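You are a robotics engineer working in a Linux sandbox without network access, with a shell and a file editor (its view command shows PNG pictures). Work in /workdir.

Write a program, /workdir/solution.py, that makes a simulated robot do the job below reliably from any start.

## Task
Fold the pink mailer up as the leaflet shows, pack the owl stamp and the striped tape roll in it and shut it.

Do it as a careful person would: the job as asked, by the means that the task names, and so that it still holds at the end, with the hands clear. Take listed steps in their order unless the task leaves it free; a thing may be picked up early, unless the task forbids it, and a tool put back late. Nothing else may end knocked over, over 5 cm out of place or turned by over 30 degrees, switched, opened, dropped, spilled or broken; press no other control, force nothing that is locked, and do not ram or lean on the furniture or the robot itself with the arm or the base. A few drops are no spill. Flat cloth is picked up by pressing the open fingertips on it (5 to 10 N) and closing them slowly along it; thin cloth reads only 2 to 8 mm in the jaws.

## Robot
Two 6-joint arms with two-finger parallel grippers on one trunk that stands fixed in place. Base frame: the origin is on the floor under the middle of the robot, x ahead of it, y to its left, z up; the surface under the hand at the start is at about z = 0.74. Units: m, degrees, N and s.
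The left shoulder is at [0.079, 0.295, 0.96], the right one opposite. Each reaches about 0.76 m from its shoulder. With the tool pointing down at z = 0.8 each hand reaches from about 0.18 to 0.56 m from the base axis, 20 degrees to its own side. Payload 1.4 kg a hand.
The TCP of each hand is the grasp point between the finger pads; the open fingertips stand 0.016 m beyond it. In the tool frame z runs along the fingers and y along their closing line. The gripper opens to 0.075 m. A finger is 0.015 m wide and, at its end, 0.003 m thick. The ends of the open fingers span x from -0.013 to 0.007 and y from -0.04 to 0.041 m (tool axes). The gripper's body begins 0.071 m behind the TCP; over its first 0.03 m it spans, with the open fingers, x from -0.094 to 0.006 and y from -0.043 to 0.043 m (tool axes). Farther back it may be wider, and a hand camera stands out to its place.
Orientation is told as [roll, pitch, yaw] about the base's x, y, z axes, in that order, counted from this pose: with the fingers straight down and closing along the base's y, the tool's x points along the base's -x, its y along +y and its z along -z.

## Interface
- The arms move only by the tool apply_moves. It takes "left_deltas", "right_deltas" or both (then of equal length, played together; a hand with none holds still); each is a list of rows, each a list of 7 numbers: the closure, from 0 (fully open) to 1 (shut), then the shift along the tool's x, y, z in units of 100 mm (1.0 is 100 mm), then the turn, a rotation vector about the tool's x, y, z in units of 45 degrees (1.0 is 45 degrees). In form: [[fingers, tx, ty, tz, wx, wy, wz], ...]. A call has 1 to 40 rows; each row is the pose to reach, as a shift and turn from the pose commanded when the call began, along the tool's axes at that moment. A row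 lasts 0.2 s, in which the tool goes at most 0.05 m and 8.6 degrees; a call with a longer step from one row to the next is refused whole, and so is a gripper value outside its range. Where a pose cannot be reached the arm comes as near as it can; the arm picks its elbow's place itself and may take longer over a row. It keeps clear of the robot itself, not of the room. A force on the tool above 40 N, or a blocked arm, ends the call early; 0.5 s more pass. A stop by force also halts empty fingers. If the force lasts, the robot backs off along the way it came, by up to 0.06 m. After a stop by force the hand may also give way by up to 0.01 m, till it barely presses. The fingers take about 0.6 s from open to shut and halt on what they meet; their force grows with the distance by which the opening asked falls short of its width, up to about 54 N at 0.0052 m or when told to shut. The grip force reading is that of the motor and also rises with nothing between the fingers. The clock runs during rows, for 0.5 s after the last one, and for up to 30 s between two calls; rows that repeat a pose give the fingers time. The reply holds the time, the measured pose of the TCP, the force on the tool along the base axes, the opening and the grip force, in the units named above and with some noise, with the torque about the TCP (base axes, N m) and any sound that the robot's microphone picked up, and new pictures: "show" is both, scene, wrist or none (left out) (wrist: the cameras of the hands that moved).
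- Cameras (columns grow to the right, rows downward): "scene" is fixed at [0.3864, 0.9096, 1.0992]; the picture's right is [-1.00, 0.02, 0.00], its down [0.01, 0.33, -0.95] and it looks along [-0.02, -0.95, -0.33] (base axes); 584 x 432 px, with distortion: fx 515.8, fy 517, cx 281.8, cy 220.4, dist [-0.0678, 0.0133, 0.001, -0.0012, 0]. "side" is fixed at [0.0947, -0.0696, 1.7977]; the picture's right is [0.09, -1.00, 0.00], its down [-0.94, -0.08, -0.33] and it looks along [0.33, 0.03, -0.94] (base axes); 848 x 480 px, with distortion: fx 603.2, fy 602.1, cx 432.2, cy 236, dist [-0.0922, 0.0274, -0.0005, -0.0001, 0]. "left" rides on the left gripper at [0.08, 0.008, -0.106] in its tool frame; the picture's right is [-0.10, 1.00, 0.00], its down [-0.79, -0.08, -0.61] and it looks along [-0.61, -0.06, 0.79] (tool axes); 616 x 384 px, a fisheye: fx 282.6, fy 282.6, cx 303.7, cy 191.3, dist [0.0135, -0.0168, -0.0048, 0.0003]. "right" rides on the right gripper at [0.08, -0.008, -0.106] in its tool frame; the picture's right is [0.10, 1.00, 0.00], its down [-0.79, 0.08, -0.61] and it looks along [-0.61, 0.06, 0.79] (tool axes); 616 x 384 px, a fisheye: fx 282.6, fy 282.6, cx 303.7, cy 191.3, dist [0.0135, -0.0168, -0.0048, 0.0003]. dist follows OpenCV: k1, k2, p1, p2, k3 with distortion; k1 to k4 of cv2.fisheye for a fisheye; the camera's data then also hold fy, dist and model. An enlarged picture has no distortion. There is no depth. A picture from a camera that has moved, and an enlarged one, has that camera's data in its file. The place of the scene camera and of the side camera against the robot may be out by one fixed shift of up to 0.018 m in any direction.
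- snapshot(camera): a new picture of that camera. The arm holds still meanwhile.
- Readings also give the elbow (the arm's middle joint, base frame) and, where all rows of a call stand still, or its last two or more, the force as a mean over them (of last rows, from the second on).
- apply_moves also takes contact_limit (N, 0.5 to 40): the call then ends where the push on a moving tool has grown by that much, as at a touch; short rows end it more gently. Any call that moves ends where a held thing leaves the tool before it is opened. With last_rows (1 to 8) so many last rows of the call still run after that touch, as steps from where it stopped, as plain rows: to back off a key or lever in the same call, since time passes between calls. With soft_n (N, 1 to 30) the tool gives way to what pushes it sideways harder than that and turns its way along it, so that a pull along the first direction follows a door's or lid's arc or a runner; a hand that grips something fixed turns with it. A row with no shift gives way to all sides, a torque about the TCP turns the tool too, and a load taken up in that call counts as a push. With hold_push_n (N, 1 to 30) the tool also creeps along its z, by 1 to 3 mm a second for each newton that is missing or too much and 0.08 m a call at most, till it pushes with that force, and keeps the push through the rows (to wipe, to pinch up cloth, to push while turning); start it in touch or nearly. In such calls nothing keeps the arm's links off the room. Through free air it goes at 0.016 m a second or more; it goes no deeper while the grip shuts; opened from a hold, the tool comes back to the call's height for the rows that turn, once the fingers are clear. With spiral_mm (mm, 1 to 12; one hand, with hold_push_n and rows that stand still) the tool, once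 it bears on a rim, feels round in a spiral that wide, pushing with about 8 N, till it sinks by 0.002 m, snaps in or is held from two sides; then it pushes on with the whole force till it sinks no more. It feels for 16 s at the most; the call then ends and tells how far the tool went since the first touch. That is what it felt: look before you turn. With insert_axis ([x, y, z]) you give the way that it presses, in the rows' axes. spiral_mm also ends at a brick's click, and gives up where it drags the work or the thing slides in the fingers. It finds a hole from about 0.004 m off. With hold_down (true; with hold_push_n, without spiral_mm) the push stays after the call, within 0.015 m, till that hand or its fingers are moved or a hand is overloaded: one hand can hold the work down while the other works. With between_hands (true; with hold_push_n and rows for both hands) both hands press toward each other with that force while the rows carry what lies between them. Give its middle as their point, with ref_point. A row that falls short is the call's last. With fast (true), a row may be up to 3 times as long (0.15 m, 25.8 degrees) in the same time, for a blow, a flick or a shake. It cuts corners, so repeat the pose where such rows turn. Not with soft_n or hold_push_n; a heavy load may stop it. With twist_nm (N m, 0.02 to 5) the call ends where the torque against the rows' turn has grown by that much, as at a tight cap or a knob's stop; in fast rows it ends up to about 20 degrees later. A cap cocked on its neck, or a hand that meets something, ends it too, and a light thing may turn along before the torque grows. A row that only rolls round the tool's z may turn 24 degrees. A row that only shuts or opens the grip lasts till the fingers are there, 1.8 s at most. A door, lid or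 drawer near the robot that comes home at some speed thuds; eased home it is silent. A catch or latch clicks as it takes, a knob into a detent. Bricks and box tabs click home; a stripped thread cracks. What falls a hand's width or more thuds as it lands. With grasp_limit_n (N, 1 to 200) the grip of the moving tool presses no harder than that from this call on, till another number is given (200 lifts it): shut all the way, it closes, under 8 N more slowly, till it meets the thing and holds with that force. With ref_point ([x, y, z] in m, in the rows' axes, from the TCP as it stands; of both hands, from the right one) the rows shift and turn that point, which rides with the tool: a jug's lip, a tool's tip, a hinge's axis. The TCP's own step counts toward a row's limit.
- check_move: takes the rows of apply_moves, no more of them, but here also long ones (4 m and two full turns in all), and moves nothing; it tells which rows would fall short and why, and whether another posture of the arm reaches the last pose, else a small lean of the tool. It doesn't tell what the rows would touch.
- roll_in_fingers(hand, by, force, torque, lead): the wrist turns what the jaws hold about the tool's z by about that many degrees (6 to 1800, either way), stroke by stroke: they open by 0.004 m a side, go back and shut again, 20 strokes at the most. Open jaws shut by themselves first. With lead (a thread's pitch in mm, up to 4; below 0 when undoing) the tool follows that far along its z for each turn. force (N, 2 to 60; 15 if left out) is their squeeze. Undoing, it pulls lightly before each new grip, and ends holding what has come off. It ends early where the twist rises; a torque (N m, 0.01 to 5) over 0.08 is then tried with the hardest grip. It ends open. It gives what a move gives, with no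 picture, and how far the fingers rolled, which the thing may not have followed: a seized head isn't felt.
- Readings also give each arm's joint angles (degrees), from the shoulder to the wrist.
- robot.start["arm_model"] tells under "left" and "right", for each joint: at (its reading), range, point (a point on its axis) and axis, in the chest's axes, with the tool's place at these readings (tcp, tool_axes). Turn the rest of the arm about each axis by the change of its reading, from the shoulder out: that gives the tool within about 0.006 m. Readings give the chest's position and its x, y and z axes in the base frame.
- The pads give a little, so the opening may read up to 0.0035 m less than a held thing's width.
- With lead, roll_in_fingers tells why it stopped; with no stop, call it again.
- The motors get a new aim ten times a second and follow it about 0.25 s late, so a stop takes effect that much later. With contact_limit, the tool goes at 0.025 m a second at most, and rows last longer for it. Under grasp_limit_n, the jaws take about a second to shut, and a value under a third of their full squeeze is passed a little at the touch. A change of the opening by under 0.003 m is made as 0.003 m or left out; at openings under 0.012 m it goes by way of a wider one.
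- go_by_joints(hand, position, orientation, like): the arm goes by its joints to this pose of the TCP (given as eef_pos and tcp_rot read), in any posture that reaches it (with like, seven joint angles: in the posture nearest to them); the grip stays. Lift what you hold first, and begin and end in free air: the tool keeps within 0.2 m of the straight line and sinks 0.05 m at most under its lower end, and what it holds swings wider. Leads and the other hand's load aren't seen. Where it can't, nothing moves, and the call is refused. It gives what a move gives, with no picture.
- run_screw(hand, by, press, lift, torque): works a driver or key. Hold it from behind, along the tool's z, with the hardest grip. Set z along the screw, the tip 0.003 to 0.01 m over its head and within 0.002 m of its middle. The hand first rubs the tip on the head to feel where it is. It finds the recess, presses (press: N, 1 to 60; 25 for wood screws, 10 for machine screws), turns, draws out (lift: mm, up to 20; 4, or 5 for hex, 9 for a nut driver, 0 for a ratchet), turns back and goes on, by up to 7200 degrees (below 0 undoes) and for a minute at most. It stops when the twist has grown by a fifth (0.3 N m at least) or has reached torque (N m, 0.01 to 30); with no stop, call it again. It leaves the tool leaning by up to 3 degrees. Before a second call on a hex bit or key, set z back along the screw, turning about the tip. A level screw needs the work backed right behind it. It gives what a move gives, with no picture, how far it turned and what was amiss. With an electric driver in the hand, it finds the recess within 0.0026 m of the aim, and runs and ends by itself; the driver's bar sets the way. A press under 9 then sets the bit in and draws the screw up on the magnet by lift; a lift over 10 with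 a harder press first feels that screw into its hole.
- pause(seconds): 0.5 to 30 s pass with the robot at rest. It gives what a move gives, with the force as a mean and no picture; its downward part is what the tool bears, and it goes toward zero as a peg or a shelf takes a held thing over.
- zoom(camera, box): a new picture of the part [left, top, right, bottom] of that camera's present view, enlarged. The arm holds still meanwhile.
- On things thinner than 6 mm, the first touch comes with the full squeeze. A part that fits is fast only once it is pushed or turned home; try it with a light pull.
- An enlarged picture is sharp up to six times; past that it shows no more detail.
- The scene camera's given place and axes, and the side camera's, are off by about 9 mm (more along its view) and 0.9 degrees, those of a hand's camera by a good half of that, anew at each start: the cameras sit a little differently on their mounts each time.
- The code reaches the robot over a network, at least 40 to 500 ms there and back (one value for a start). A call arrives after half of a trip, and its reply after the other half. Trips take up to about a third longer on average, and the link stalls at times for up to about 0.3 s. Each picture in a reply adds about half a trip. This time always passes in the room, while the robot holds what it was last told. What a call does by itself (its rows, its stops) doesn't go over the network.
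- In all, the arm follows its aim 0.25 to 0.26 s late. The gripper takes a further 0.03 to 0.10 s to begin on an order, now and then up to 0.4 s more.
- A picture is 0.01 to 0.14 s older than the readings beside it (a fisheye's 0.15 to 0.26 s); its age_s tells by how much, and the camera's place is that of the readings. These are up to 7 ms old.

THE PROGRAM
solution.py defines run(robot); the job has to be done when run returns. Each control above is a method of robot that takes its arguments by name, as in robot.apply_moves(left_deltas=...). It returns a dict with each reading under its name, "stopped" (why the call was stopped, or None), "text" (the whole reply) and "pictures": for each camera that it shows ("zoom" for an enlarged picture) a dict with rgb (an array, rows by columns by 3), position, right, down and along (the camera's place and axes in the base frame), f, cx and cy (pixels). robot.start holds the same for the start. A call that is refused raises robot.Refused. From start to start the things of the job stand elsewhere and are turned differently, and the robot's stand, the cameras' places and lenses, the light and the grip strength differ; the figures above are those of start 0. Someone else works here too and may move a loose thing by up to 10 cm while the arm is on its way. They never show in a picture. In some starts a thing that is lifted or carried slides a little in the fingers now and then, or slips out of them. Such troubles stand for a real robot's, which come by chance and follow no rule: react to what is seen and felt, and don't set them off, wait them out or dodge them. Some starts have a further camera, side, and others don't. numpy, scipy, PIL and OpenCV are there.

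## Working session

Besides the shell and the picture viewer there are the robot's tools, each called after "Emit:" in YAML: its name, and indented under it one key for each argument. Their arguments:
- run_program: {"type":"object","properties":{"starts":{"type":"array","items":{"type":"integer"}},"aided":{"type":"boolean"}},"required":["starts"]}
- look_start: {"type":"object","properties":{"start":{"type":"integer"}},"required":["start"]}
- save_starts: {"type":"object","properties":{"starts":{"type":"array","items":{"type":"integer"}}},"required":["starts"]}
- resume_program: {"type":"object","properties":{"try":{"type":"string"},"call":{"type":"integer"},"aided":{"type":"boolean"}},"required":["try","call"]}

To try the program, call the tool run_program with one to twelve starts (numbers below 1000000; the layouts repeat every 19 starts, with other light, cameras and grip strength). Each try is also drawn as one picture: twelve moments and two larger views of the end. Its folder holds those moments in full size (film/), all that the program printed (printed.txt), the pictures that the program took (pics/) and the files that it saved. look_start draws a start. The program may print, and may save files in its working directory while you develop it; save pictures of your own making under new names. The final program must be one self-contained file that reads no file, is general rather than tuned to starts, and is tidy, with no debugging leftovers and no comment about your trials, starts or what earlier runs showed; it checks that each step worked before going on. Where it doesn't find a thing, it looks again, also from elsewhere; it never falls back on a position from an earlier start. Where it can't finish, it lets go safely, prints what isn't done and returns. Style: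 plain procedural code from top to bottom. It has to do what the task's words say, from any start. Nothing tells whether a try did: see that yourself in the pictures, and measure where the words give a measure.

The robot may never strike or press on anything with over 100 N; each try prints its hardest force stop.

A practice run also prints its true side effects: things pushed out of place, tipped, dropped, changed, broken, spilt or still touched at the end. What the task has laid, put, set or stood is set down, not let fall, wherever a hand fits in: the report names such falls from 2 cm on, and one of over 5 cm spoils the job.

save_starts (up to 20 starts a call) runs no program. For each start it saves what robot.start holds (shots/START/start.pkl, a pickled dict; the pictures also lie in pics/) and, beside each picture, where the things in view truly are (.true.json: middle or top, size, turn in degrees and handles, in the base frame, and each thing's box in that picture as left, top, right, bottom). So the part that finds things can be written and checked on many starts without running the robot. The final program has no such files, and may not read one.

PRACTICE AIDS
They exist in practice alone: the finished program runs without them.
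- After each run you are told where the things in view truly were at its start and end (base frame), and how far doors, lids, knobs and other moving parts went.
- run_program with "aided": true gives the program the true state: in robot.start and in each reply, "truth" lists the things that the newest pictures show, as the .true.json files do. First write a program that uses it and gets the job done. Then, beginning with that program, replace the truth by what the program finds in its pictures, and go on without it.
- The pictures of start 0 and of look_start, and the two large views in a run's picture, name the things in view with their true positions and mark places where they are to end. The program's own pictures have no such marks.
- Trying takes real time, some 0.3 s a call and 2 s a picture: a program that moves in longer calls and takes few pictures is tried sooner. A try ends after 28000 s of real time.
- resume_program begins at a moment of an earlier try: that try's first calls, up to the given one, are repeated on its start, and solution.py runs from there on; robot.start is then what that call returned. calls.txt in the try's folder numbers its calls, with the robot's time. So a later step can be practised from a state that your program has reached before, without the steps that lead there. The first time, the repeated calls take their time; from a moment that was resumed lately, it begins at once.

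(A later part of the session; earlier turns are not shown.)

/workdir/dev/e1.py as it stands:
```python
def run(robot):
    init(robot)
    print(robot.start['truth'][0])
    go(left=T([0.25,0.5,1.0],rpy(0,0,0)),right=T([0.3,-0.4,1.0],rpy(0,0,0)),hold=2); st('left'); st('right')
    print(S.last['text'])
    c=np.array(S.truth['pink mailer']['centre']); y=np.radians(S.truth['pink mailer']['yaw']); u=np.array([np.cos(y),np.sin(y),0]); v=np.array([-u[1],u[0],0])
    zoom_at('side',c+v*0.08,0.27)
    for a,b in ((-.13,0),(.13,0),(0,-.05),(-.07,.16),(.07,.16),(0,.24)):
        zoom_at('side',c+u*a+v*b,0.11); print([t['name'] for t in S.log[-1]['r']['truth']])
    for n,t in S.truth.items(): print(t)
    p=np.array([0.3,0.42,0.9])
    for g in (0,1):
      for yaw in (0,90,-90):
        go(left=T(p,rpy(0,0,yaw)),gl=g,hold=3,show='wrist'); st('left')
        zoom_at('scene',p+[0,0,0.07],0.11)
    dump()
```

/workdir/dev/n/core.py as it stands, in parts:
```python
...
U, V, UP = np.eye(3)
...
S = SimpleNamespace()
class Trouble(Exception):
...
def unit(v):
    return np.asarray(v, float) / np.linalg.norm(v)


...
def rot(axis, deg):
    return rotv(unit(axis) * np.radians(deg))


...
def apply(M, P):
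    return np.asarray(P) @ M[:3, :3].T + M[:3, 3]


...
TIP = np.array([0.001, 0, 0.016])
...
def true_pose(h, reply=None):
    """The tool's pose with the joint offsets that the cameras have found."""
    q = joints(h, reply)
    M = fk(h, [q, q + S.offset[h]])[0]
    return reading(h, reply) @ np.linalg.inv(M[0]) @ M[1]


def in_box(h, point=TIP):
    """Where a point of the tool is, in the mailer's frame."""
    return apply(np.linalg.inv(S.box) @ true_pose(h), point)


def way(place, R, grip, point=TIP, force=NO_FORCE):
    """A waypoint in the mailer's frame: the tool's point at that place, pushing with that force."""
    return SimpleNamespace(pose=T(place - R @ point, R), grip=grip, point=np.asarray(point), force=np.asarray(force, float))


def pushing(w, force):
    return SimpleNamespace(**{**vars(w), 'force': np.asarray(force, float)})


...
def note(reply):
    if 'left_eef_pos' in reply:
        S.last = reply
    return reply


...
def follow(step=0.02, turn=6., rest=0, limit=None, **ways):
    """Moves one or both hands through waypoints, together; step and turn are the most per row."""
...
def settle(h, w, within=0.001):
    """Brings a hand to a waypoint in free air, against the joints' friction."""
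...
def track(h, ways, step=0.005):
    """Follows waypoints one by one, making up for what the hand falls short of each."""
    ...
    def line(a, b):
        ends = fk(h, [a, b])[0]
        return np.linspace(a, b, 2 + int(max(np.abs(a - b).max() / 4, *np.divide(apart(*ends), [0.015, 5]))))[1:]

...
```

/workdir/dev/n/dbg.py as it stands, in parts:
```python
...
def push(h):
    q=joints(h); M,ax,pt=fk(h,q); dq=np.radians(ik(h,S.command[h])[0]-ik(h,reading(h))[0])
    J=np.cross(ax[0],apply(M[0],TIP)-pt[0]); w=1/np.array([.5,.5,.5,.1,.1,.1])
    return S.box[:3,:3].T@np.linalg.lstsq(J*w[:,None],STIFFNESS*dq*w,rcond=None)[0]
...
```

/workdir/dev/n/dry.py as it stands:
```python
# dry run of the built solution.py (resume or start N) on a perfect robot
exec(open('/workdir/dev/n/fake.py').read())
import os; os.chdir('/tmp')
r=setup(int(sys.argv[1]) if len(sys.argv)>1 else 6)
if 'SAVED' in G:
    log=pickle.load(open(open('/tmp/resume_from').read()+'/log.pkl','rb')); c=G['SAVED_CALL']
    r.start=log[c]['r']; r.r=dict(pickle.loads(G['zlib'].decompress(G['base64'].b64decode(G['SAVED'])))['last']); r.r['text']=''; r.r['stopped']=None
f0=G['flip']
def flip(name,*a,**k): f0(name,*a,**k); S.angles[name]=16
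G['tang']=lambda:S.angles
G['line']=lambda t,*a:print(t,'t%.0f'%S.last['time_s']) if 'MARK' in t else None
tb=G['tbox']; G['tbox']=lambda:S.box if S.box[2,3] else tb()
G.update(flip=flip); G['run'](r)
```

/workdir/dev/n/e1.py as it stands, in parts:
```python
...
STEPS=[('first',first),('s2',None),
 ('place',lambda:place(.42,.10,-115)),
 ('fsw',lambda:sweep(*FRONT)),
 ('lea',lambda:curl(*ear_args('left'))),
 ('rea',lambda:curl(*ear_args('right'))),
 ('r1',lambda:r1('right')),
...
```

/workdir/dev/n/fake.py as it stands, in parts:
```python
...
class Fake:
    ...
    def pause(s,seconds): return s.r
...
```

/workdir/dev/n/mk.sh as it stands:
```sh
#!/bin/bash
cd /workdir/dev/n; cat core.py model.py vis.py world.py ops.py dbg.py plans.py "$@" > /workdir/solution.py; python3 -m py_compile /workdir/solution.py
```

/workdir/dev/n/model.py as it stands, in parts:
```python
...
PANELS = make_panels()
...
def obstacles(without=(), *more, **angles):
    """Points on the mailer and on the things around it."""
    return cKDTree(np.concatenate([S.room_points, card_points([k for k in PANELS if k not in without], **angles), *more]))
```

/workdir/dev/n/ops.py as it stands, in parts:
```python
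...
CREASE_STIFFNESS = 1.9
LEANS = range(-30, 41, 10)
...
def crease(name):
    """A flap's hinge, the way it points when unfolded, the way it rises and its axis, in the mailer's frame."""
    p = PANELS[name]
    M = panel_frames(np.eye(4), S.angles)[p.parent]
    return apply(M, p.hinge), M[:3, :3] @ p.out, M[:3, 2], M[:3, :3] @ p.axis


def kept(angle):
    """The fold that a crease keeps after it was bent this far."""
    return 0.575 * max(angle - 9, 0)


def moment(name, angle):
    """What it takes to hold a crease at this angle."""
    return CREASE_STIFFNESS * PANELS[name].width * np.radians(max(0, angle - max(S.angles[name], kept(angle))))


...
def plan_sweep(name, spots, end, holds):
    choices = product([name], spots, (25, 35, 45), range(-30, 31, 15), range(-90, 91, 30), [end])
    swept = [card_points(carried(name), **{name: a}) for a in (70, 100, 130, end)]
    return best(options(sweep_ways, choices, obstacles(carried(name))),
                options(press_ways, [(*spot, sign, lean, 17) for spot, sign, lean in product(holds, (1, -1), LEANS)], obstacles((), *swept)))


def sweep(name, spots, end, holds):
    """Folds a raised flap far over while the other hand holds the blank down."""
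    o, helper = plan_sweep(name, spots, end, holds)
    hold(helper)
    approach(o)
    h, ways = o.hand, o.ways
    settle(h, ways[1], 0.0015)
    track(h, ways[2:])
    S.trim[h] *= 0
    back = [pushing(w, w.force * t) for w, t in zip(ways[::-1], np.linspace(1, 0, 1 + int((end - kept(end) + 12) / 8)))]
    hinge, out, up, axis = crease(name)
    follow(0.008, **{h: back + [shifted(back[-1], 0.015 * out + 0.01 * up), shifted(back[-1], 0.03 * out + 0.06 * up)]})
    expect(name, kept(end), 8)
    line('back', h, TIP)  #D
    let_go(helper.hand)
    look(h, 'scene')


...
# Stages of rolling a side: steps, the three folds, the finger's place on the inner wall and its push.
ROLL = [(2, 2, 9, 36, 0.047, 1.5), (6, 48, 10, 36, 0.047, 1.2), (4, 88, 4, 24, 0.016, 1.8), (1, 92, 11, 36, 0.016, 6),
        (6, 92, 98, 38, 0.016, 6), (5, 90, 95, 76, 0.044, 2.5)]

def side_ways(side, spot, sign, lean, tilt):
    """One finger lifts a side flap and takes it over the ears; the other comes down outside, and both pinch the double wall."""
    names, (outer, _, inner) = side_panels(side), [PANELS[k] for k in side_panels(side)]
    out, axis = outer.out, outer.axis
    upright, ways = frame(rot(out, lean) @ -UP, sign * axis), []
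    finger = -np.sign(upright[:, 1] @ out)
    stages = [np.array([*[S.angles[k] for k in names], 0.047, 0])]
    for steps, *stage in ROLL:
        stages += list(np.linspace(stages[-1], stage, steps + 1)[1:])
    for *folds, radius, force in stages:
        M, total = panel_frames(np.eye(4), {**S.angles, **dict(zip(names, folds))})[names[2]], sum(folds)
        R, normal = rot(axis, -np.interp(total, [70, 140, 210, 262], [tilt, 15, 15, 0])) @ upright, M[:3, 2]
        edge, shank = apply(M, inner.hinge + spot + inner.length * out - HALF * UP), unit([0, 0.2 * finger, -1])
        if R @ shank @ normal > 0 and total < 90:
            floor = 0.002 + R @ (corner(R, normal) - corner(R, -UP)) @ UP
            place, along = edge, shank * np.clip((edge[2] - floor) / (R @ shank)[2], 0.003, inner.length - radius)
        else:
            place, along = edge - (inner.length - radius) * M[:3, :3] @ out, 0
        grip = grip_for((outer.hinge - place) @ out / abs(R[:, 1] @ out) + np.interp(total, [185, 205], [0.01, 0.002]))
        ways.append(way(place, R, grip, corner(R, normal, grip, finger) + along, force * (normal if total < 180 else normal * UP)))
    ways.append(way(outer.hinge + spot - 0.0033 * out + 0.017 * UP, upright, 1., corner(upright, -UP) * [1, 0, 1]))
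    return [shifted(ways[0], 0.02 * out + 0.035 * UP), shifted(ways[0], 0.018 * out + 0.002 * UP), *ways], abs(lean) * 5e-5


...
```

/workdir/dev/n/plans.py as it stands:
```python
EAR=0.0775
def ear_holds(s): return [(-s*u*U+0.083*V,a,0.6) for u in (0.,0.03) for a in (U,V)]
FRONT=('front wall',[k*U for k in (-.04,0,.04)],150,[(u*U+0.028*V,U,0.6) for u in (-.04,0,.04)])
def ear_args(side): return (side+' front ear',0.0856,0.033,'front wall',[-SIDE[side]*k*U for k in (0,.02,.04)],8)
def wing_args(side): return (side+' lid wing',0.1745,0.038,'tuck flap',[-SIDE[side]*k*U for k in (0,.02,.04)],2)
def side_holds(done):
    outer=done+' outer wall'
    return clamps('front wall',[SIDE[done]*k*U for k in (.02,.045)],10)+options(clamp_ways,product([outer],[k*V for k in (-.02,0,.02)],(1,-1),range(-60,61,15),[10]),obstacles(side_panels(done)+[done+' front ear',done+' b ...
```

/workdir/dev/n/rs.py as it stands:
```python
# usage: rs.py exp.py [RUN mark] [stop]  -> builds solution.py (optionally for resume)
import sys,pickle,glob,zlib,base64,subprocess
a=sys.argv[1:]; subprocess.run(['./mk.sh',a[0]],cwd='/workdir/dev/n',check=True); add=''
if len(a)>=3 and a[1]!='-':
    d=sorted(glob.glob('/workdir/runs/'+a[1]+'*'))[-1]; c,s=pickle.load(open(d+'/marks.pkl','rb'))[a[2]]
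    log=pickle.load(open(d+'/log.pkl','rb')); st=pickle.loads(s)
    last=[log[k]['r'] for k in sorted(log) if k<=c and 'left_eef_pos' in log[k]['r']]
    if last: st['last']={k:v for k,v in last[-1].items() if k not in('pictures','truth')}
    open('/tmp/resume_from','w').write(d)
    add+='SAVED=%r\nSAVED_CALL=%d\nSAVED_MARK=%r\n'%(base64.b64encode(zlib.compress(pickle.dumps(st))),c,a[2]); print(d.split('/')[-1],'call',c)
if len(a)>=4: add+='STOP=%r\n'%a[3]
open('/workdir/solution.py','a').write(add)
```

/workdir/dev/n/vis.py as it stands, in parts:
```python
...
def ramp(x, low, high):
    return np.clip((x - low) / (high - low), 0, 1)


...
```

```bash
cd /workdir/dev/n; cat >> e1.py <<'EOF'
def xa():
    h=S.next[0]; S.trim[h]*=0
    for sq in (8,13,18):
        here=np.linalg.inv(S.box)@true_pose(h); p=apply(here,TIP); R=here[:3,:3]
        follow(rest=1,**{h:way(p,R,0.83)}); p=p*[1,1,0]+0.036*UP; settle(h,way(p,R,0.83),0.002); line('up',h,TIP)
        follow(rest=3,limit=sq,**{h:way(p,R,1.)}); line('sq%d'%sq,h,TIP)
        for f in (10,18,25):
            follow(0.003,rest=1,**{h:way(p-0.0003*f*UP,R,1.,TIP,-f*UP)}); line('f%d'%f,h,TIP)
        follow(0.005,rest=1,**{h:way(in_box(h),R,1.)}); follow(rest=3,limit=200,**{h:way(in_box(h),R,1.)}); line('hard',h,TIP); S.trim[h]*=0
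STEPS.insert(-1,('xa',xa))
EOF
python3 rs.py e1.py 025 sd1; python3 dry.py
```

```text
025_start6 call 283
== MARK xa cpu1 t631
== MARK rel cpu1 t634
```

Emit:
resume_program:
  try: "025_start6"
  call: 283
  aided: true

```text
start 6: the program ran to its end; ended at 663 s after 33 calls; force stops 0; side effects: mailer right back ear is still touched; mailer left inner is still touched; picture: runs/026_start6/film.png
truly, at the start (base frame, m): pink mailer middle [0.419, 0.116, 0.741], turned -105.0 degrees; owl stamp middle [0.41, -0.171, 0.753], turned 165.0 degrees; pink mailer inside top [0.423, 0.115, 0.743], turned -105.0 degrees; striped tape roll middle [0.383, -0.249, 0.753], turned -20.0 degrees; order tray middle [0.397, -0.209, 0.744], turned 160.0 degrees; pink mailer right inner wall middle [0.371, -0.067, 0.741], turned to -0.0 degrees (shut 90.0, open 0.0); pink mailer right wall top middle [0.38, -0.034, 0.741], turned to -0.0 degrees (shut 90.0, open 0.0); pink mailer front wall middle [0.339, 0.137, 0.741], turned to 0.0 degrees (shut 90.0, open 0.0); pink mailer right outer wall middle [0.388, 0.0, 0.741], turned to -0.0 degrees (shut 90.0, open 0.0); pink mailer right front ear middle [0.313, 0.032, 0.741], turned to -0.0 degrees (shut 90.0, open 0.0); pink mailer left front ear middle [0.367, 0.24, 0.741], turned to -0.0 degrees (shut 90.0, open 0.0); pink mailer right back ear middle [0.471, -0.009, 0.741], turned to 0.0 degrees (shut 90.0, open 0.0); pink mailer left outer wall middle [0.449, 0.232, 0.741], turned to -0.0 degrees (shut 90.0, open 0.0); pink mailer right lid wing middle [0.552, -0.023, 0.741], turned to 0.0 degrees (shut 90.0, open 0.0); pink mailer left wall top middle [0.458, 0.266, 0.741], turned to -0.0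 degrees (shut 90.0, open 0.0); pink mailer back wall middle [0.499, 0.095, 0.741], turned to -0.0 degrees (shut 90.0, open 0.0)
truly, at the end (base frame, m): pink mailer middle [0.417, 0.108, 0.741], turned -113.0 degrees; owl stamp middle [0.41, -0.171, 0.753], turned 165.0 degrees; pink mailer inside top [0.421, 0.106, 0.743], turned -113.0 degrees; striped tape roll middle [0.383, -0.249, 0.753], turned -20.0 degrees; pink mailer right back ear middle [0.41, 0.013, 0.773], turned to 77.0 degrees (shut 90.0, open 0.0); pink mailer left inner wall middle [0.445, 0.171, 0.783], turned to 98.6 degrees (shut 90.0, open 0.0); pink mailer left outer wall middle [0.453, 0.19, 0.773], turned to 88.2 degrees (shut 90.0, open 0.0); pink mailer left wall top middle [0.452, 0.188, 0.807], turned to 51.6 degrees (shut 90.0, open 0.0); pink mailer left front ear middle [0.419, 0.2, 0.775], turned to 89.0 degrees (shut 90.0, open 0.0); pink mailer left back ear middle [0.479, 0.174, 0.773], turned to 89.5 degrees (shut 90.0, open 0.0); pink mailer right outer wall middle [0.37, -0.002, 0.742], turned to 0.6 degrees (shut 90.0, open 0.0); pink mailer right front ear middle [0.352, 0.045, 0.775], turned to 94.4 degrees (shut 90.0, open 0.0); pink mailer right wall top middle [0.356, -0.034, 0.742], turned to -0.5 degrees (shut 90.0, open 0.0); pink mailer right lid wing middle [0.43, -0.007, 0.854], turned to 0.0 degrees (shut 90.0, open 0.0); pink mailer left lid wing middle [0.509, 0.177, 0.854], turned to -0.2 degrees (shut 90.0, open 0.0); pink mailer front wall middle [0.365, 0.13, 0.772], turned to 79.8 degrees (shut 90.0, open 0.0)
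truly, parts that move: pink mailer right inner wall turns from 90 (shut) to 0 (open) degrees: -0 at the start, -0 to 16.7 on the way, 16.6 at the end; pink mailer right wall top turns from 90 (shut) to 0 (open) degrees: -0 at the start, -0.5 to -0 on the way, -0.5 at the end; pink mailer front wall turns from 90 (shut) to 0 (open) degrees: 0 at the start, 0 to 79.8 on the way, 79.8 at the end; pink mailer right outer wall turns from 90 (shut) to 0 (open) degrees: -0 at the start, -0 to 0.7 on the way, 0.6 at the end; pink mailer right front ear turns from 90 (shut) to 0 (open) degrees: -0 at the start, -0 to 94.5 on the way, 94.4 at the end; pink mailer left front ear turns from 90 (shut) to 0 (open) degrees: -0 at the start, -0 to 92.4 on the way, 89 at the end; pink mailer right back ear turns from 90 (shut) to 0 (open) degrees: 0 at the start, 0 to 79.3 on the way, 77 at the end; pink mailer left outer wall turns from 90 (shut) to 0 (open) degrees: -0 at the start, -0 to 90.8 on the way, 88.2 at the end
288 up t585 l[-82.1 -4.7 35.7] F[-1.3 -0.4 2.8] o12.9 box 414,106,-112,0 fw=78.6 bw=86.7 lfe=89.8 lbe=89.9 low=90.2 lwt=55.1 liw=118.8 rfe=94.5 rbe=79 rwt=-0.5 riw=16.6
289 sq8 t586 l[-84.2 -3.4 36.2] F[-1.3 0.1 2.1] o8.5 box 415,106,-112,0 lwt=58.3 liw=121.1
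290 f10 t591 l[-84.5 -5.8 34.1] F[-1.1 0.4 -9.6] o8.5 box 415,106,-112,0 lwt=59.7 liw=119.9
291 f18 t595 l[-84.7 -8.4 32.8] F[-1.1 1.1 -19.7] o8.5 box 415,106,-112,0 lwt=60.5 liw=119.1 rbe=78.5
292 f25 t599 l[-84.1 -14 26.7] F[-1.1 0.2 -25.8] o8.7 box 415,106,-112,0 lwt=61.4 liw=118.2
294 hard t607 l[-85.7 -2.5 36.3] F[-1.1 -0.9 2.4] o8.5 box 416,108,-113,1 lwt=60.7 liw=118.9 row=0.7
297 up t610 l[-84 -3.1 36] F[-0.7 0.7 -1] o12.9 box 416,108,-113,0 fw=79.6 lwt=58 liw=115.6
298 sq13 t612 l[-84.9 -3 35.9] F[-0.6 0.6 -0.9] o8.5 box 416,108,-113,0 lwt=59.3 liw=120.2
299 f10 t617 l[-85.7 -5.2 34.1] F[-0.5 1.2 -12.9] o8.5 box 415,108,-112,0 lwt=59.9 liw=119.7 rbe=78
300 f18 t621 l[-85.7 -8.1 32.8] F[-0.5 1.9 -23.2] o8.5 box 415,108,-113,0 lwt=60.5 liw=119.1
301 f25 t625 l[-84.7 -13.3 26.8] F[-0.4 1.1 -29.4] o8.5 box 415,108,-113,0 lwt=61.2 liw=118.4
303 hard t633 l[-85.1 -1 35.5] F[-0.5 -0.4 -0.1] o8.5 box 416,108,-113,0
305 up t635 l[-83.7 -0.7 35.6] F[-0.3 -0.3 0.4] o12.6 box 417,108,-113,0 lwt=58.7 liw=115 rbe=77.3
306 sq18 t637 l[-85.4 -0.8 35.6] F[-0 -0.2 0.5] o8.5 box 417,108,-113,0 lwt=59.8 liw=119.7
307 f10 t642 l[-85.7 -3 34.4] F[0 0.8 -12.3] o8.5 box 417,108,-113,0
308 f18 t646 l[-85.7 -5.8 33.2] F[0 1.7 -22.6] o8.5 box 417,108,-113,0 lwt=60.4 liw=119.2
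309 f25 t650 l[-84.8 -11.4 27.1] F[0.1 0.8 -29] o8.5 box 417,108,-113,0 lwt=60.9 liw=118.7
311 hard t658 l[-85.5 -0.2 35.4] F[-0.1 -0.4 0.2] o8.5 box 417,108,-113,0
311 == MARK xa cpu1 t658 box 417,108,-113,0 fw=79.8 bw=86.9 lfe=89.9 lbe=89.9 low=90.4 lwt=60.7 liw=118.9 rfe=94.4 rbe=77.2 riw=16.6
312 open t659 l[-85.3 -0 35.5] F[-0.1 0.1 -0.1] o11.7 box 417,108,-113,0 lwt=59.3 liw=116.1
313 open t661 l[-84.4 0.4 35.5] F[-0.2 0.1 -0] o22.8 box 417,108,-113,0 lfe=89.3 low=89.5 lwt=56.5 liw=109.4
314 open t662 l[-83.9 0.6 35.6] F[-0.3 -0 0] o44.9 box 417,108,-113,0 low=88.2 lwt=51.6 liw=98.6
316 see left,scene 0.62  t662 box 417,108,-113,0
316 == MARK rel cpu1 t662 box 417,108,-113,0 fw=79.8 bw=86.9 lfe=89 lbe=89.5 low=88.2 lwt=51.6 liw=98.6 rfe=94.4 rbe=77 riw=16.6
```

```bash
cd /workdir/dev/n
python3 - <<'EOF'
s=open('ops.py').read()
a=s.index('ROLL = ['); b=s.index('def side_ways(')
s=s[:a]+'''ROLL = [(2, 2, 9, 36, 0.047, 1.5), (6, 48, 10, 36, 0.047, 1.2), (5, 88, 3, 21, 0.008, 1.8), (2, 92, 15, 36, 0.008, 9),
        (7, 91, 102, 38, 0.010, 10), (2, 90, 98, 55, 0.024, 5), (3, 90, 95, 76, 0.044, 2.5)]


'''+s[b:]
open('ops.py','w').write(s)
s=open('e1.py').read()
s=s[:s.index('def xa')]
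open('e1.py','w').write(s)
EOF
python3 rs.py e1.py 024 r2; python3 dry.py
```

```text
024_start6 call 251
  go left room 34/11 [-14 52 88 32 49 -28] side_ways left [-0 -0.02 -0] -1 -30 30
== MARK sd1 cpu1 t572
== MARK rel cpu1 t575
```

Emit:
resume_program:
  try: "024_start6"
  call: 251
  aided: true

```text
start 6: the program ran to its end; ended at 588 s after 40 calls; force stops 0; side effects: mailer right back ear is still touched; mailer left inner is still touched; picture: runs/027_start6/film.png
truly, at the start (base frame, m): pink mailer middle [0.419, 0.116, 0.741], turned -105.0 degrees; owl stamp middle [0.41, -0.171, 0.753], turned 165.0 degrees; pink mailer inside top [0.423, 0.115, 0.743], turned -105.0 degrees; striped tape roll middle [0.383, -0.249, 0.753], turned -20.0 degrees; order tray middle [0.397, -0.209, 0.744], turned 160.0 degrees; pink mailer right inner wall middle [0.371, -0.067, 0.741], turned to -0.0 degrees (shut 90.0, open 0.0); pink mailer right wall top middle [0.38, -0.034, 0.741], turned to -0.0 degrees (shut 90.0, open 0.0); pink mailer front wall middle [0.339, 0.137, 0.741], turned to 0.0 degrees (shut 90.0, open 0.0); pink mailer right outer wall middle [0.388, 0.0, 0.741], turned to -0.0 degrees (shut 90.0, open 0.0); pink mailer right front ear middle [0.313, 0.032, 0.741], turned to -0.0 degrees (shut 90.0, open 0.0); pink mailer left front ear middle [0.367, 0.24, 0.741], turned to -0.0 degrees (shut 90.0, open 0.0); pink mailer right back ear middle [0.471, -0.009, 0.741], turned to 0.0 degrees (shut 90.0, open 0.0); pink mailer left outer wall middle [0.449, 0.232, 0.741], turned to -0.0 degrees (shut 90.0, open 0.0); pink mailer right lid wing middle [0.552, -0.023, 0.741], turned to 0.0 degrees (shut 90.0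, open 0.0); pink mailer left wall top middle [0.458, 0.266, 0.741], turned to -0.0 degrees (shut 90.0, open 0.0); pink mailer back wall middle [0.499, 0.095, 0.741], turned to -0.0 degrees (shut 90.0, open 0.0)
truly, at the end (base frame, m): pink mailer middle [0.416, 0.106, 0.741], turned -113.0 degrees; owl stamp middle [0.41, -0.171, 0.753], turned 165.0 degrees; pink mailer inside top [0.42, 0.104, 0.743], turned -113.0 degrees; striped tape roll middle [0.383, -0.249, 0.753], turned -20.0 degrees; pink mailer right back ear middle [0.41, 0.011, 0.773], turned to 77.9 degrees (shut 90.0, open 0.0); pink mailer left outer wall middle [0.451, 0.188, 0.773], turned to 88.8 degrees (shut 90.0, open 0.0); pink mailer left inner wall middle [0.444, 0.172, 0.78], turned to 100.6 degrees (shut 90.0, open 0.0); pink mailer left front ear middle [0.417, 0.198, 0.775], turned to 89.1 degrees (shut 90.0, open 0.0); pink mailer left wall top middle [0.45, 0.186, 0.807], turned to 56.6 degrees (shut 90.0, open 0.0); pink mailer left back ear middle [0.477, 0.172, 0.773], turned to 89.7 degrees (shut 90.0, open 0.0); pink mailer right outer wall middle [0.369, -0.005, 0.742], turned to 0.1 degrees (shut 90.0, open 0.0); pink mailer right front ear middle [0.351, 0.043, 0.775], turned to 94.5 degrees (shut 90.0, open 0.0); pink mailer right wall top middle [0.356, -0.037, 0.742], turned to -0.5 degrees (shut 90.0, open 0.0); pink mailer right lid wing middle [0.43, -0.009, 0.854], turned to 0.0 degrees (shut 90.0, open 0.0); pink mailer front wall middle [0.363, 0.128, 0.772], turned to 79.1 degrees (shut 90.0, open 0.0); pink mailer back wall middle [0.465, 0.085, 0.773], turned to 86.7 degrees (shut 90.0, open 0.0)
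truly, parts that move: pink mailer right inner wall turns from 90 (shut) to 0 (open) degrees: -0 at the start, -0 to 16.7 on the way, 16.6 at the end; pink mailer right wall top turns from 90 (shut) to 0 (open) degrees: -0 at the start, -0.5 to -0 on the way, -0.5 at the end; pink mailer front wall turns from 90 (shut) to 0 (open) degrees: 0 at the start, 0 to 79.2 on the way, 79.1 at the end; pink mailer right outer wall turns from 90 (shut) to 0 (open) degrees: -0 at the start, -0 to 0.1 on the way, 0.1 at the end; pink mailer right front ear turns from 90 (shut) to 0 (open) degrees: -0 at the start, -0 to 94.5 on the way, 94.5 at the end; pink mailer left front ear turns from 90 (shut) to 0 (open) degrees: -0 at the start, -0 to 95.4 on the way, 89.1 at the end; pink mailer right back ear turns from 90 (shut) to 0 (open) degrees: 0 at the start, 0 to 77.9 on the way, 77.9 at the end; pink mailer left outer wall turns from 90 (shut) to 0 (open) degrees: -0 at the start, -0 to 91 on the way, 88.8 at the end
-20 79] t560 l[-87.2 -20 80.8] F[0.9 0.3 -1.7] o9.9 box 416,106,-113,0 bw=86.5 low=85.2 lwt=5 liw=26.3
270 t [-84 -20 78] t562 l[-78.3 -22.4 77.4] F[2.5 0.1 -3.7] o13.8 box 416,106,-113,0 low=90.8 lwt=9.1 liw=28.5
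271 t [-79 -20 77] t564 l[-73.6 -23.7 73.6] F[2.9 -0.4 -6.3] o19.3 box 416,106,-113,0 lfe=93 lbe=105.8 lwt=25.8 liw=37.5
272 t [-76 -20 75] t565 l[-75 -23.9 72.9] F[1.4 0 -7.5] o22.5 box 416,106,-113,0 lbe=105.1 lwt=28
273 t [-74 -20 73] t567 l[-76 -23.8 71.2] F[-0 0.6 -8.8] o25.8 box 416,106,-113,0 lbe=104.6 lwt=34.5
274 t [-72 -20 70] t568 l[-77.1 -23.7 69.4] F[-1.1 1.7 -10.4] o26.0 box 416,106,-113,0 lfe=92.3 lbe=101 low=90 lwt=43.8
275 t [-71 -20 67] t569 l[-74.9 -23.4 65.1] F[-0.5 2.2 -10.4] o26.0 box 416,106,-113,0 lfe=93.8 lwt=64.5 liw=40.2
276 t [-71 -20 63] t570 l[-74.6 -23 63.6] F[0.3 3.3 -11.3] o20.2 box 416,106,-113,0 lfe=95.4 lwt=75 liw=38
277 t [-72 -20 60] t572 l[-70.6 -20 61.3] F[0.2 3.5 -10.8] o20.0 box 416,106,-113,0 lfe=93 low=88.6
278 t [-73 -20 56] t573 l[-71.5 -18.7 57.9] F[-0.3 3.5 -9.8] o17.5 box 416,106,-113,0 lbe=98.5 low=89.3 lwt=72.5 liw=61.1
279 t [-71 -20 50] t575 l[-70.7 -15.2 52.1] F[-0.2 2.9 -7.3] o17.3 box 416,106,-113,0 lfe=90.1 lbe=93.6 low=88.8 lwt=70.5 liw=78.4
280 t [-69 -20 43] t576 l[-69.2 -11.9 47.8] F[-0.6 2.2 -5.9] o20.5 box 416,106,-113,0 lfe=89 lbe=92.4 lwt=69.8 liw=79.2
281 t [-69 -20 36] t577 l[-69.6 -10.5 40.7] F[-0.8 1.8 -5.5] o20.5 box 416,106,-113,0 fw=77.8 lbe=91.4 lwt=68.3 liw=88.4
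282 t [-71 -20 28] t579 l[-71.3 -10.3 31.1] F[-0.7 -0.1 -2.9] o19.6 box 416,106,-113,0 lbe=89.4 lwt=62.7 liw=101.2
283 t [-73 -20 21] t581 l[-73.2 -10.3 27.6] F[-0.9 0.4 -4.8] o16.8 box 416,106,-113,0 low=89.4 liw=106.3
284 pinched t583 l[-85.1 -12 26.5] F[-0.9 0.9 -7] o8.3 r[90.6 30.2 24.1] F[0.2 0.7 -9.2] o2.1 box 416,106,-113,0 fw=78.6 lfe=89.9 low=90.3 liw=117.1
286 see left,scene 0.62  t583 box 416,106,-113,0
286 == MARK sd1 cpu1 t583 box 416,106,-113,0 fw=78.8 bw=86.7 lfe=89.8 lbe=89.8 low=90.3 lwt=62.6 liw=117.2 rfe=94.5 rbe=77.9 riw=16.6
287 open t585 l[-83.4 -6 28.8] F[-0.8 -0.4 -2.1] o11.5 box 416,106,-113,0 lwt=59.7
288 open t586 l[-83.6 -6.3 28.6] F[-0.8 -0.5 -2] o22.5 box 416,106,-113,0 low=89.7 lwt=58 liw=111.6
289 open t587 l[-84.1 -8.2 27.4] F[-0.7 -0.3 -1.9] o44.6 box 416,106,-113,0 lfe=89.1 low=88.8 lwt=56.6 liw=100.6
291 see left,scene 0.59  t587 box 416,106,-113,0
291 == MARK rel cpu1 t587 box 416,106,-113,0 fw=79.1 bw=86.7 lfe=89.1 lbe=89.7 low=88.8 lwt=56.6 liw=100.6 rfe=94.5 rbe=77.9 riw=16.6
```

```bash
cd /workdir/dev/n
python3 - <<'EOF'
s=open('ops.py').read()
s=s.replace("""    return CREASE_STIFFNESS * PANELS[name].width * np.radians(max(0, angle - max(S.angles[name], kept(angle))))""",
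"""    if name == 'front wall':
        return np.interp(angle - [S.angles[name], 130], [0, 12], [0, 1]) @ [0.22, 0.35]
    return CREASE_STIFFNESS * PANELS[name].width * np.radians(max(0, angle - max(S.angles[name], kept(angle))))""".replace("angle - [S.angles[name], 130]","angle - np.array([S.angles[name], 130])"))
s=s.replace("""    track(h, ways[2:])
    S.trim[h] *= 0
    back = [pushing(w, w.force * t)""","""    track(h, ways[2:])
    for _ in range(2):  #D
        note(S.robot.pause(seconds=10)); line('wait', h, TIP)  #D
    S.trim[h] *= 0
    back = [pushing(w, w.force * t)""")
open('ops.py','w').write(s)
s=open('plans.py').read()
s=s.replace("FRONT=('front wall',[k*U for k in (-.04,0,.04)],150,[(u*U+0.028*V,U,0.6) for u in (-.04,0,.04)])","FRONT=('front wall',[k*U for k in (-.045,-.025,.025,.045)],163,[(u*U+0.032*V,U,0.6) for u in (-.04,0,.04)])")
open('plans.py','w').write(s)
EOF
python3 rs.py e1.py 022 place fsw; python3 dry.py
```

```text
022_start6 call 128
  go right room 17/17 [48 61 63 46 119 71] press_ways [0.04 0.032 0] [1 0 0] 0.6 1 30 17
  go left room 17/17 [-5 37 162 -56 60 77] sweep_ways front wall [-0.045 -0 -0] 45 -15 90 163
== MARK fsw cpu2 t361
```

Emit:
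resume_program:
  try: "022_start6"
  call: 128
  aided: true

```text
start 6: the program ran to its end; ended at 358 s after 28 calls; force stops 1, the hardest at 40 N; side effects: mailer front is still touched; picture: runs/028_start6/film.png
truly, at the start (base frame, m): pink mailer middle [0.419, 0.116, 0.741], turned -105.0 degrees; owl stamp middle [0.41, -0.171, 0.753], turned 165.0 degrees; pink mailer inside top [0.423, 0.115, 0.743], turned -105.0 degrees; striped tape roll middle [0.383, -0.249, 0.753], turned -20.0 degrees; order tray middle [0.397, -0.209, 0.744], turned 160.0 degrees; pink mailer right inner wall middle [0.371, -0.067, 0.741], turned to -0.0 degrees (shut 90.0, open 0.0); pink mailer right wall top middle [0.38, -0.034, 0.741], turned to -0.0 degrees (shut 90.0, open 0.0); pink mailer front wall middle [0.339, 0.137, 0.741], turned to 0.0 degrees (shut 90.0, open 0.0); pink mailer right outer wall middle [0.388, 0.0, 0.741], turned to -0.0 degrees (shut 90.0, open 0.0); pink mailer right front ear middle [0.313, 0.032, 0.741], turned to -0.0 degrees (shut 90.0, open 0.0); pink mailer left front ear middle [0.367, 0.24, 0.741], turned to -0.0 degrees (shut 90.0, open 0.0); pink mailer right back ear middle [0.471, -0.009, 0.741], turned to 0.0 degrees (shut 90.0, open 0.0); pink mailer left outer wall middle [0.449, 0.232, 0.741], turned to -0.0 degrees (shut 90.0, open 0.0); pink mailer right lid wing middle [0.552, -0.023, 0.741], turned to 0.0 degrees (shut 90.0, open 0.0); pink mailer left wall top middle [0.458, 0.266, 0.741], turned to -0.0 degrees (shut 90.0, open 0.0); pink mailer back wall middle [0.499, 0.095, 0.741], turned to -0.0 degrees (shut 90.0, open 0.0)
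truly, at the end (base frame, m): pink mailer middle [0.425, 0.101, 0.741], turned -118.0 degrees; owl stamp middle [0.41, -0.171, 0.753], turned 165.0 degrees; pink mailer inside top [0.429, 0.099, 0.743], turned -118.0 degrees; striped tape roll middle [0.383, -0.249, 0.753], turned -20.0 degrees; pink mailer front wall middle [0.396, 0.116, 0.766], turned to 127.4 degrees (shut 90.0, open 0.0); pink mailer left front ear middle [0.445, 0.211, 0.766], turned to -1.5 degrees (shut 90.0, open 0.0); pink mailer back wall middle [0.499, 0.062, 0.742], turned to 0.1 degrees (shut 90.0, open 0.0); pink mailer right back ear middle [0.46, -0.008, 0.764], turned to 102.3 degrees (shut 90.0, open 0.0); pink mailer right outer wall middle [0.369, -0.006, 0.742], turned to 0.6 degrees (shut 90.0, open 0.0); pink mailer right front ear middle [0.345, 0.021, 0.766], turned to -1.5 degrees (shut 90.0, open 0.0); pink mailer left outer wall middle [0.481, 0.207, 0.742], turned to 0.3 degrees (shut 90.0, open 0.0); pink mailer right wall top middle [0.353, -0.037, 0.742], turned to -0.5 degrees (shut 90.0, open 0.0); pink mailer left wall top middle [0.497, 0.238, 0.742], turned to 0.3 degrees (shut 90.0, open 0.0); pink mailer left back ear middle [0.535, 0.134, 0.764], turned to 101.1 degrees (shut 90.0, open 0.0); pink mailer lid middle [0.571, 0.024, 0.742], turned to -0.1 degrees (shut 90.0, open 0.0); pink mailer right inner wall middle [0.338, -0.065, 0.751], turned to 16.6 degrees (shut 90.0, open 0.0)
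truly, parts that move: pink mailer right inner wall turns from 90 (shut) to 0 (open) degrees: -0 at the start, -0 to 16.7 on the way, 16.6 at the end; pink mailer right wall top turns from 90 (shut) to 0 (open) degrees: -0 at the start, -0.6 to -0 on the way, -0.5 at the end; pink mailer front wall turns from 90 (shut) to 0 (open) degrees: 0 at the start, 0 to 140.3 on the way, 127.4 at the end; pink mailer right outer wall turns from 90 (shut) to 0 (open) degrees: -0 at the start, -0 to 0.6 on the way, 0.6 at the end; pink mailer right front ear turns from 90 (shut) to 0 (open) degrees: -0 at the start, -10.7 to -0 on the way, -1.5 at the end; pink mailer left front ear turns from 90 (shut) to 0 (open) degrees: -0 at the start, -10.7 to -0 on the way, -1.5 at the end; pink mailer right back ear turns from 90 (shut) to 0 (open) degrees: 0 at the start, 0 to 102.4 on the way, 102.3 at the end; pink mailer left outer wall turns from 90 (shut) to 0 (open) degrees: -0 at the start, -0 to 0.3 on the way, 0.3 at the end
  go right room 17/17 [48 61 63 46 119 71] press_ways [0.04 0.032 0] [1 0 0] 0.6 1 30 17
131 see right 0.72  t318 box 412,110,-114,0 fw=14 lbe=101.3 lwt=0.5 liw=16.8 rbe=102.4 rwt=-0.6 riw=16.7
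134 hold t326 r[41.4 28.7 -0.1] F[0.5 0.7 -17] o29.9 box 412,110,-114,0
  go left room 17/17 [-5 37 162 -56 60 77] sweep_ways front wall [-0.045 -0 -0] 45 -15 90 163
136 see left 0.69  t332 box 412,110,-114,0
138 t [-45 -113 14] t335 l[-44.9 -113.5 14.4] F[0.1 0.8 -0.6] o0.0 box 412,110,-114,0
139 t [-45 -111 23] t337 l[-45.7 -112.1 22.1] F[0.9 4.5 -0.5] o0.0 box 412,110,-114,0 fw=16.6
140 t [-45 -107 30] t338 l[-45.7 -106.8 31.9] F[1.5 6 -1] o0.0 box 412,109,-114,0 fw=27.1
141 t [-45 -103 38] t340 l[-45.5 -103.2 37.8] F[1.8 6 -1.5] o0.0 box 412,109,-114,0 fw=33.2
142 t [-45 -97 45] t341 l[-45.4 -99 42.6] F[2.1 5.7 -1.4] o0.0 box 412,109,-114,0 fw=39.3
143 t [-45 -91 50] t342 l[-45.5 -88.2 52.1] F[1.3 4.4 -0.2] o0.0 box 413,109,-114,0 fw=51.8
144 t [-45 -77 44] t344 l[-43.7 -75.6 44.4] F[-0.1 3.6 1.9] o0.0 box 413,109,-115,0 fw=57
145 t [-45 -71 47] t344 l[-44.7 -70.2 47.6] F[-0.2 3.3 1.6] o0.0 box 414,109,-115,0 fw=63.2
146 t [-45 -65 49] t346 l[-45.6 -64.5 49.7] F[0 3.7 0.6] o0.0 box 414,109,-115,0 fw=69.7
147 t [-45 -58 51] t347 l[-46.8 -56.5 51.5] F[0.1 3.5 0.2] o0.0 box 414,109,-115,0 fw=79.1
148 t [-45 -51 51] t348 l[-49.2 -49.2 52.1] F[1.2 3.5 -0.4] o0.0 box 414,109,-115,0 fw=87.2
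149 t [-45 -45 51] t349 l[-45.7 -44.6 50.5] F[1.1 3.6 -0.9] o0.0 box 414,109,-115,0 fw=93.2
150 t [-45 -38 49] t350 l[-44.1 -39.6 48.1] F[1.1 3.9 -1.7] o0.0 box 414,109,-115,0 fw=98.7
151 t [-45 -31 47] t351 l[-41.6 -38.1 43.1] F[1.6 5.7 -3.2] o0.0 box 414,109,-115,0 fw=101.9
152 t [-45 -25 44] t352 l[-42.3 -30.2 39.3] F[0.9 5.3 -2.9] o0.0 box 415,109,-115,0 fw=114.2
153 t [-45 -20 40] t354 l[-42.4 -23.5 35] F[0.2 4.2 -2] o0.0 box 415,109,-115,0 fw=126.1
154 t [-45 -15 35] t355 l[-42.9 -19.6 29.2] F[-0.1 5.8 -4.9] o0.0 box 415,109,-115,0 fw=135.6 lfe=-1.9 rfe=-1.9
155 t [-45 -11 30] t356 l[-43.7 -18.1 25.8] F[1.4 8.9 -9.6] o0.0 box 415,109,-115,0 fw=140.3 lfe=-10.7 rfe=-10.7
   MSG 156 ['stopped in row 3 (right hand): the force on the tool passed its limit at 40 N (the readings are from after the stop); the commanded pose is now the measured one']
TROUBLE a move was cut short: stopped in row 3 (right hand): the force on the tool passed its limit at 40 N (the readings are from after the stop); the commanded pose is now the measured one
```

```bash
cd /workdir/dev/n; python3 - <<'EOF'
s=open('ops.py').read()
s=s.replace("""    if name == 'front wall':
        return np.interp(angle - np.array([S.angles[name], 130]), [0, 12], [0, 1]) @ [0.22, 0.35]
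""","""    if name == 'front wall':
        return 0.22 * ramp(angle - S.angles[name], 0, 12)
""")
s=s.replace("""    for _ in range(2):  #D
        note(S.robot.pause(seconds=10)); line('wait', h, TIP)  #D
""","""    if name == 'front wall':  #D
        hinge, out, up, axis = crease(name)  #D
        w = ways[-1]; at = apply(w.pose, w.point) - hinge  #D
        for a in (5, 10, 15, 20, 25, 29):  #D
            follow(0.004, rest=1, **{h: way(hinge + rot(axis, a) @ at, w.pose[:3, :3], 1., w.point, min(12, 5 + a) * unit(-up - 0.35 * out))})  #D
            line('hard %s' % np.round((hinge + rot(axis, a) @ at) * 1000), h, w.point, helper.hand, TIP); print('    ', S.last[h + '_wrist_force'], S.last[helper.hand + '_wrist_force'])  #D
            if np.linalg.norm(push(h)) > 26: break  #D
        for _ in range(2):  #D
            note(S.robot.pause(seconds=15)); line('wait', h, w.point)  #D
""")
s=s.replace("for spot, sign, lean in product(holds, (1, -1), LEANS)], obstacles((), *swept)))","for spot, sign, lean in product(holds, (1, -1), range(-20, 21, 10))], obstacles((), *swept)))")
s=s.replace("for a in (70, 100, 130, end)]","for a in (70, 100, 130, 150, 165)]")
open('ops.py','w').write(s)
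s=open('plans.py').read()
s=s.replace(".045)],163,",".045)],134,")
open('plans.py','w').write(s)
EOF
python3 rs.py e1.py 022 place fsw; python3 dry.py | grep -v "^  *\["
```

```text
022_start6 call 128
  go right room 16/16 [42 71 43 62 99 66] press_ways [0.04 0.032 0] [1 0 0] 0.6 1 10 17
  go left room 17/16 [-5 37 162 -56 60 77] sweep_ways front wall [-0.045 -0 -0] 45 -15 90 134
== MARK fsw cpu2 t365
```

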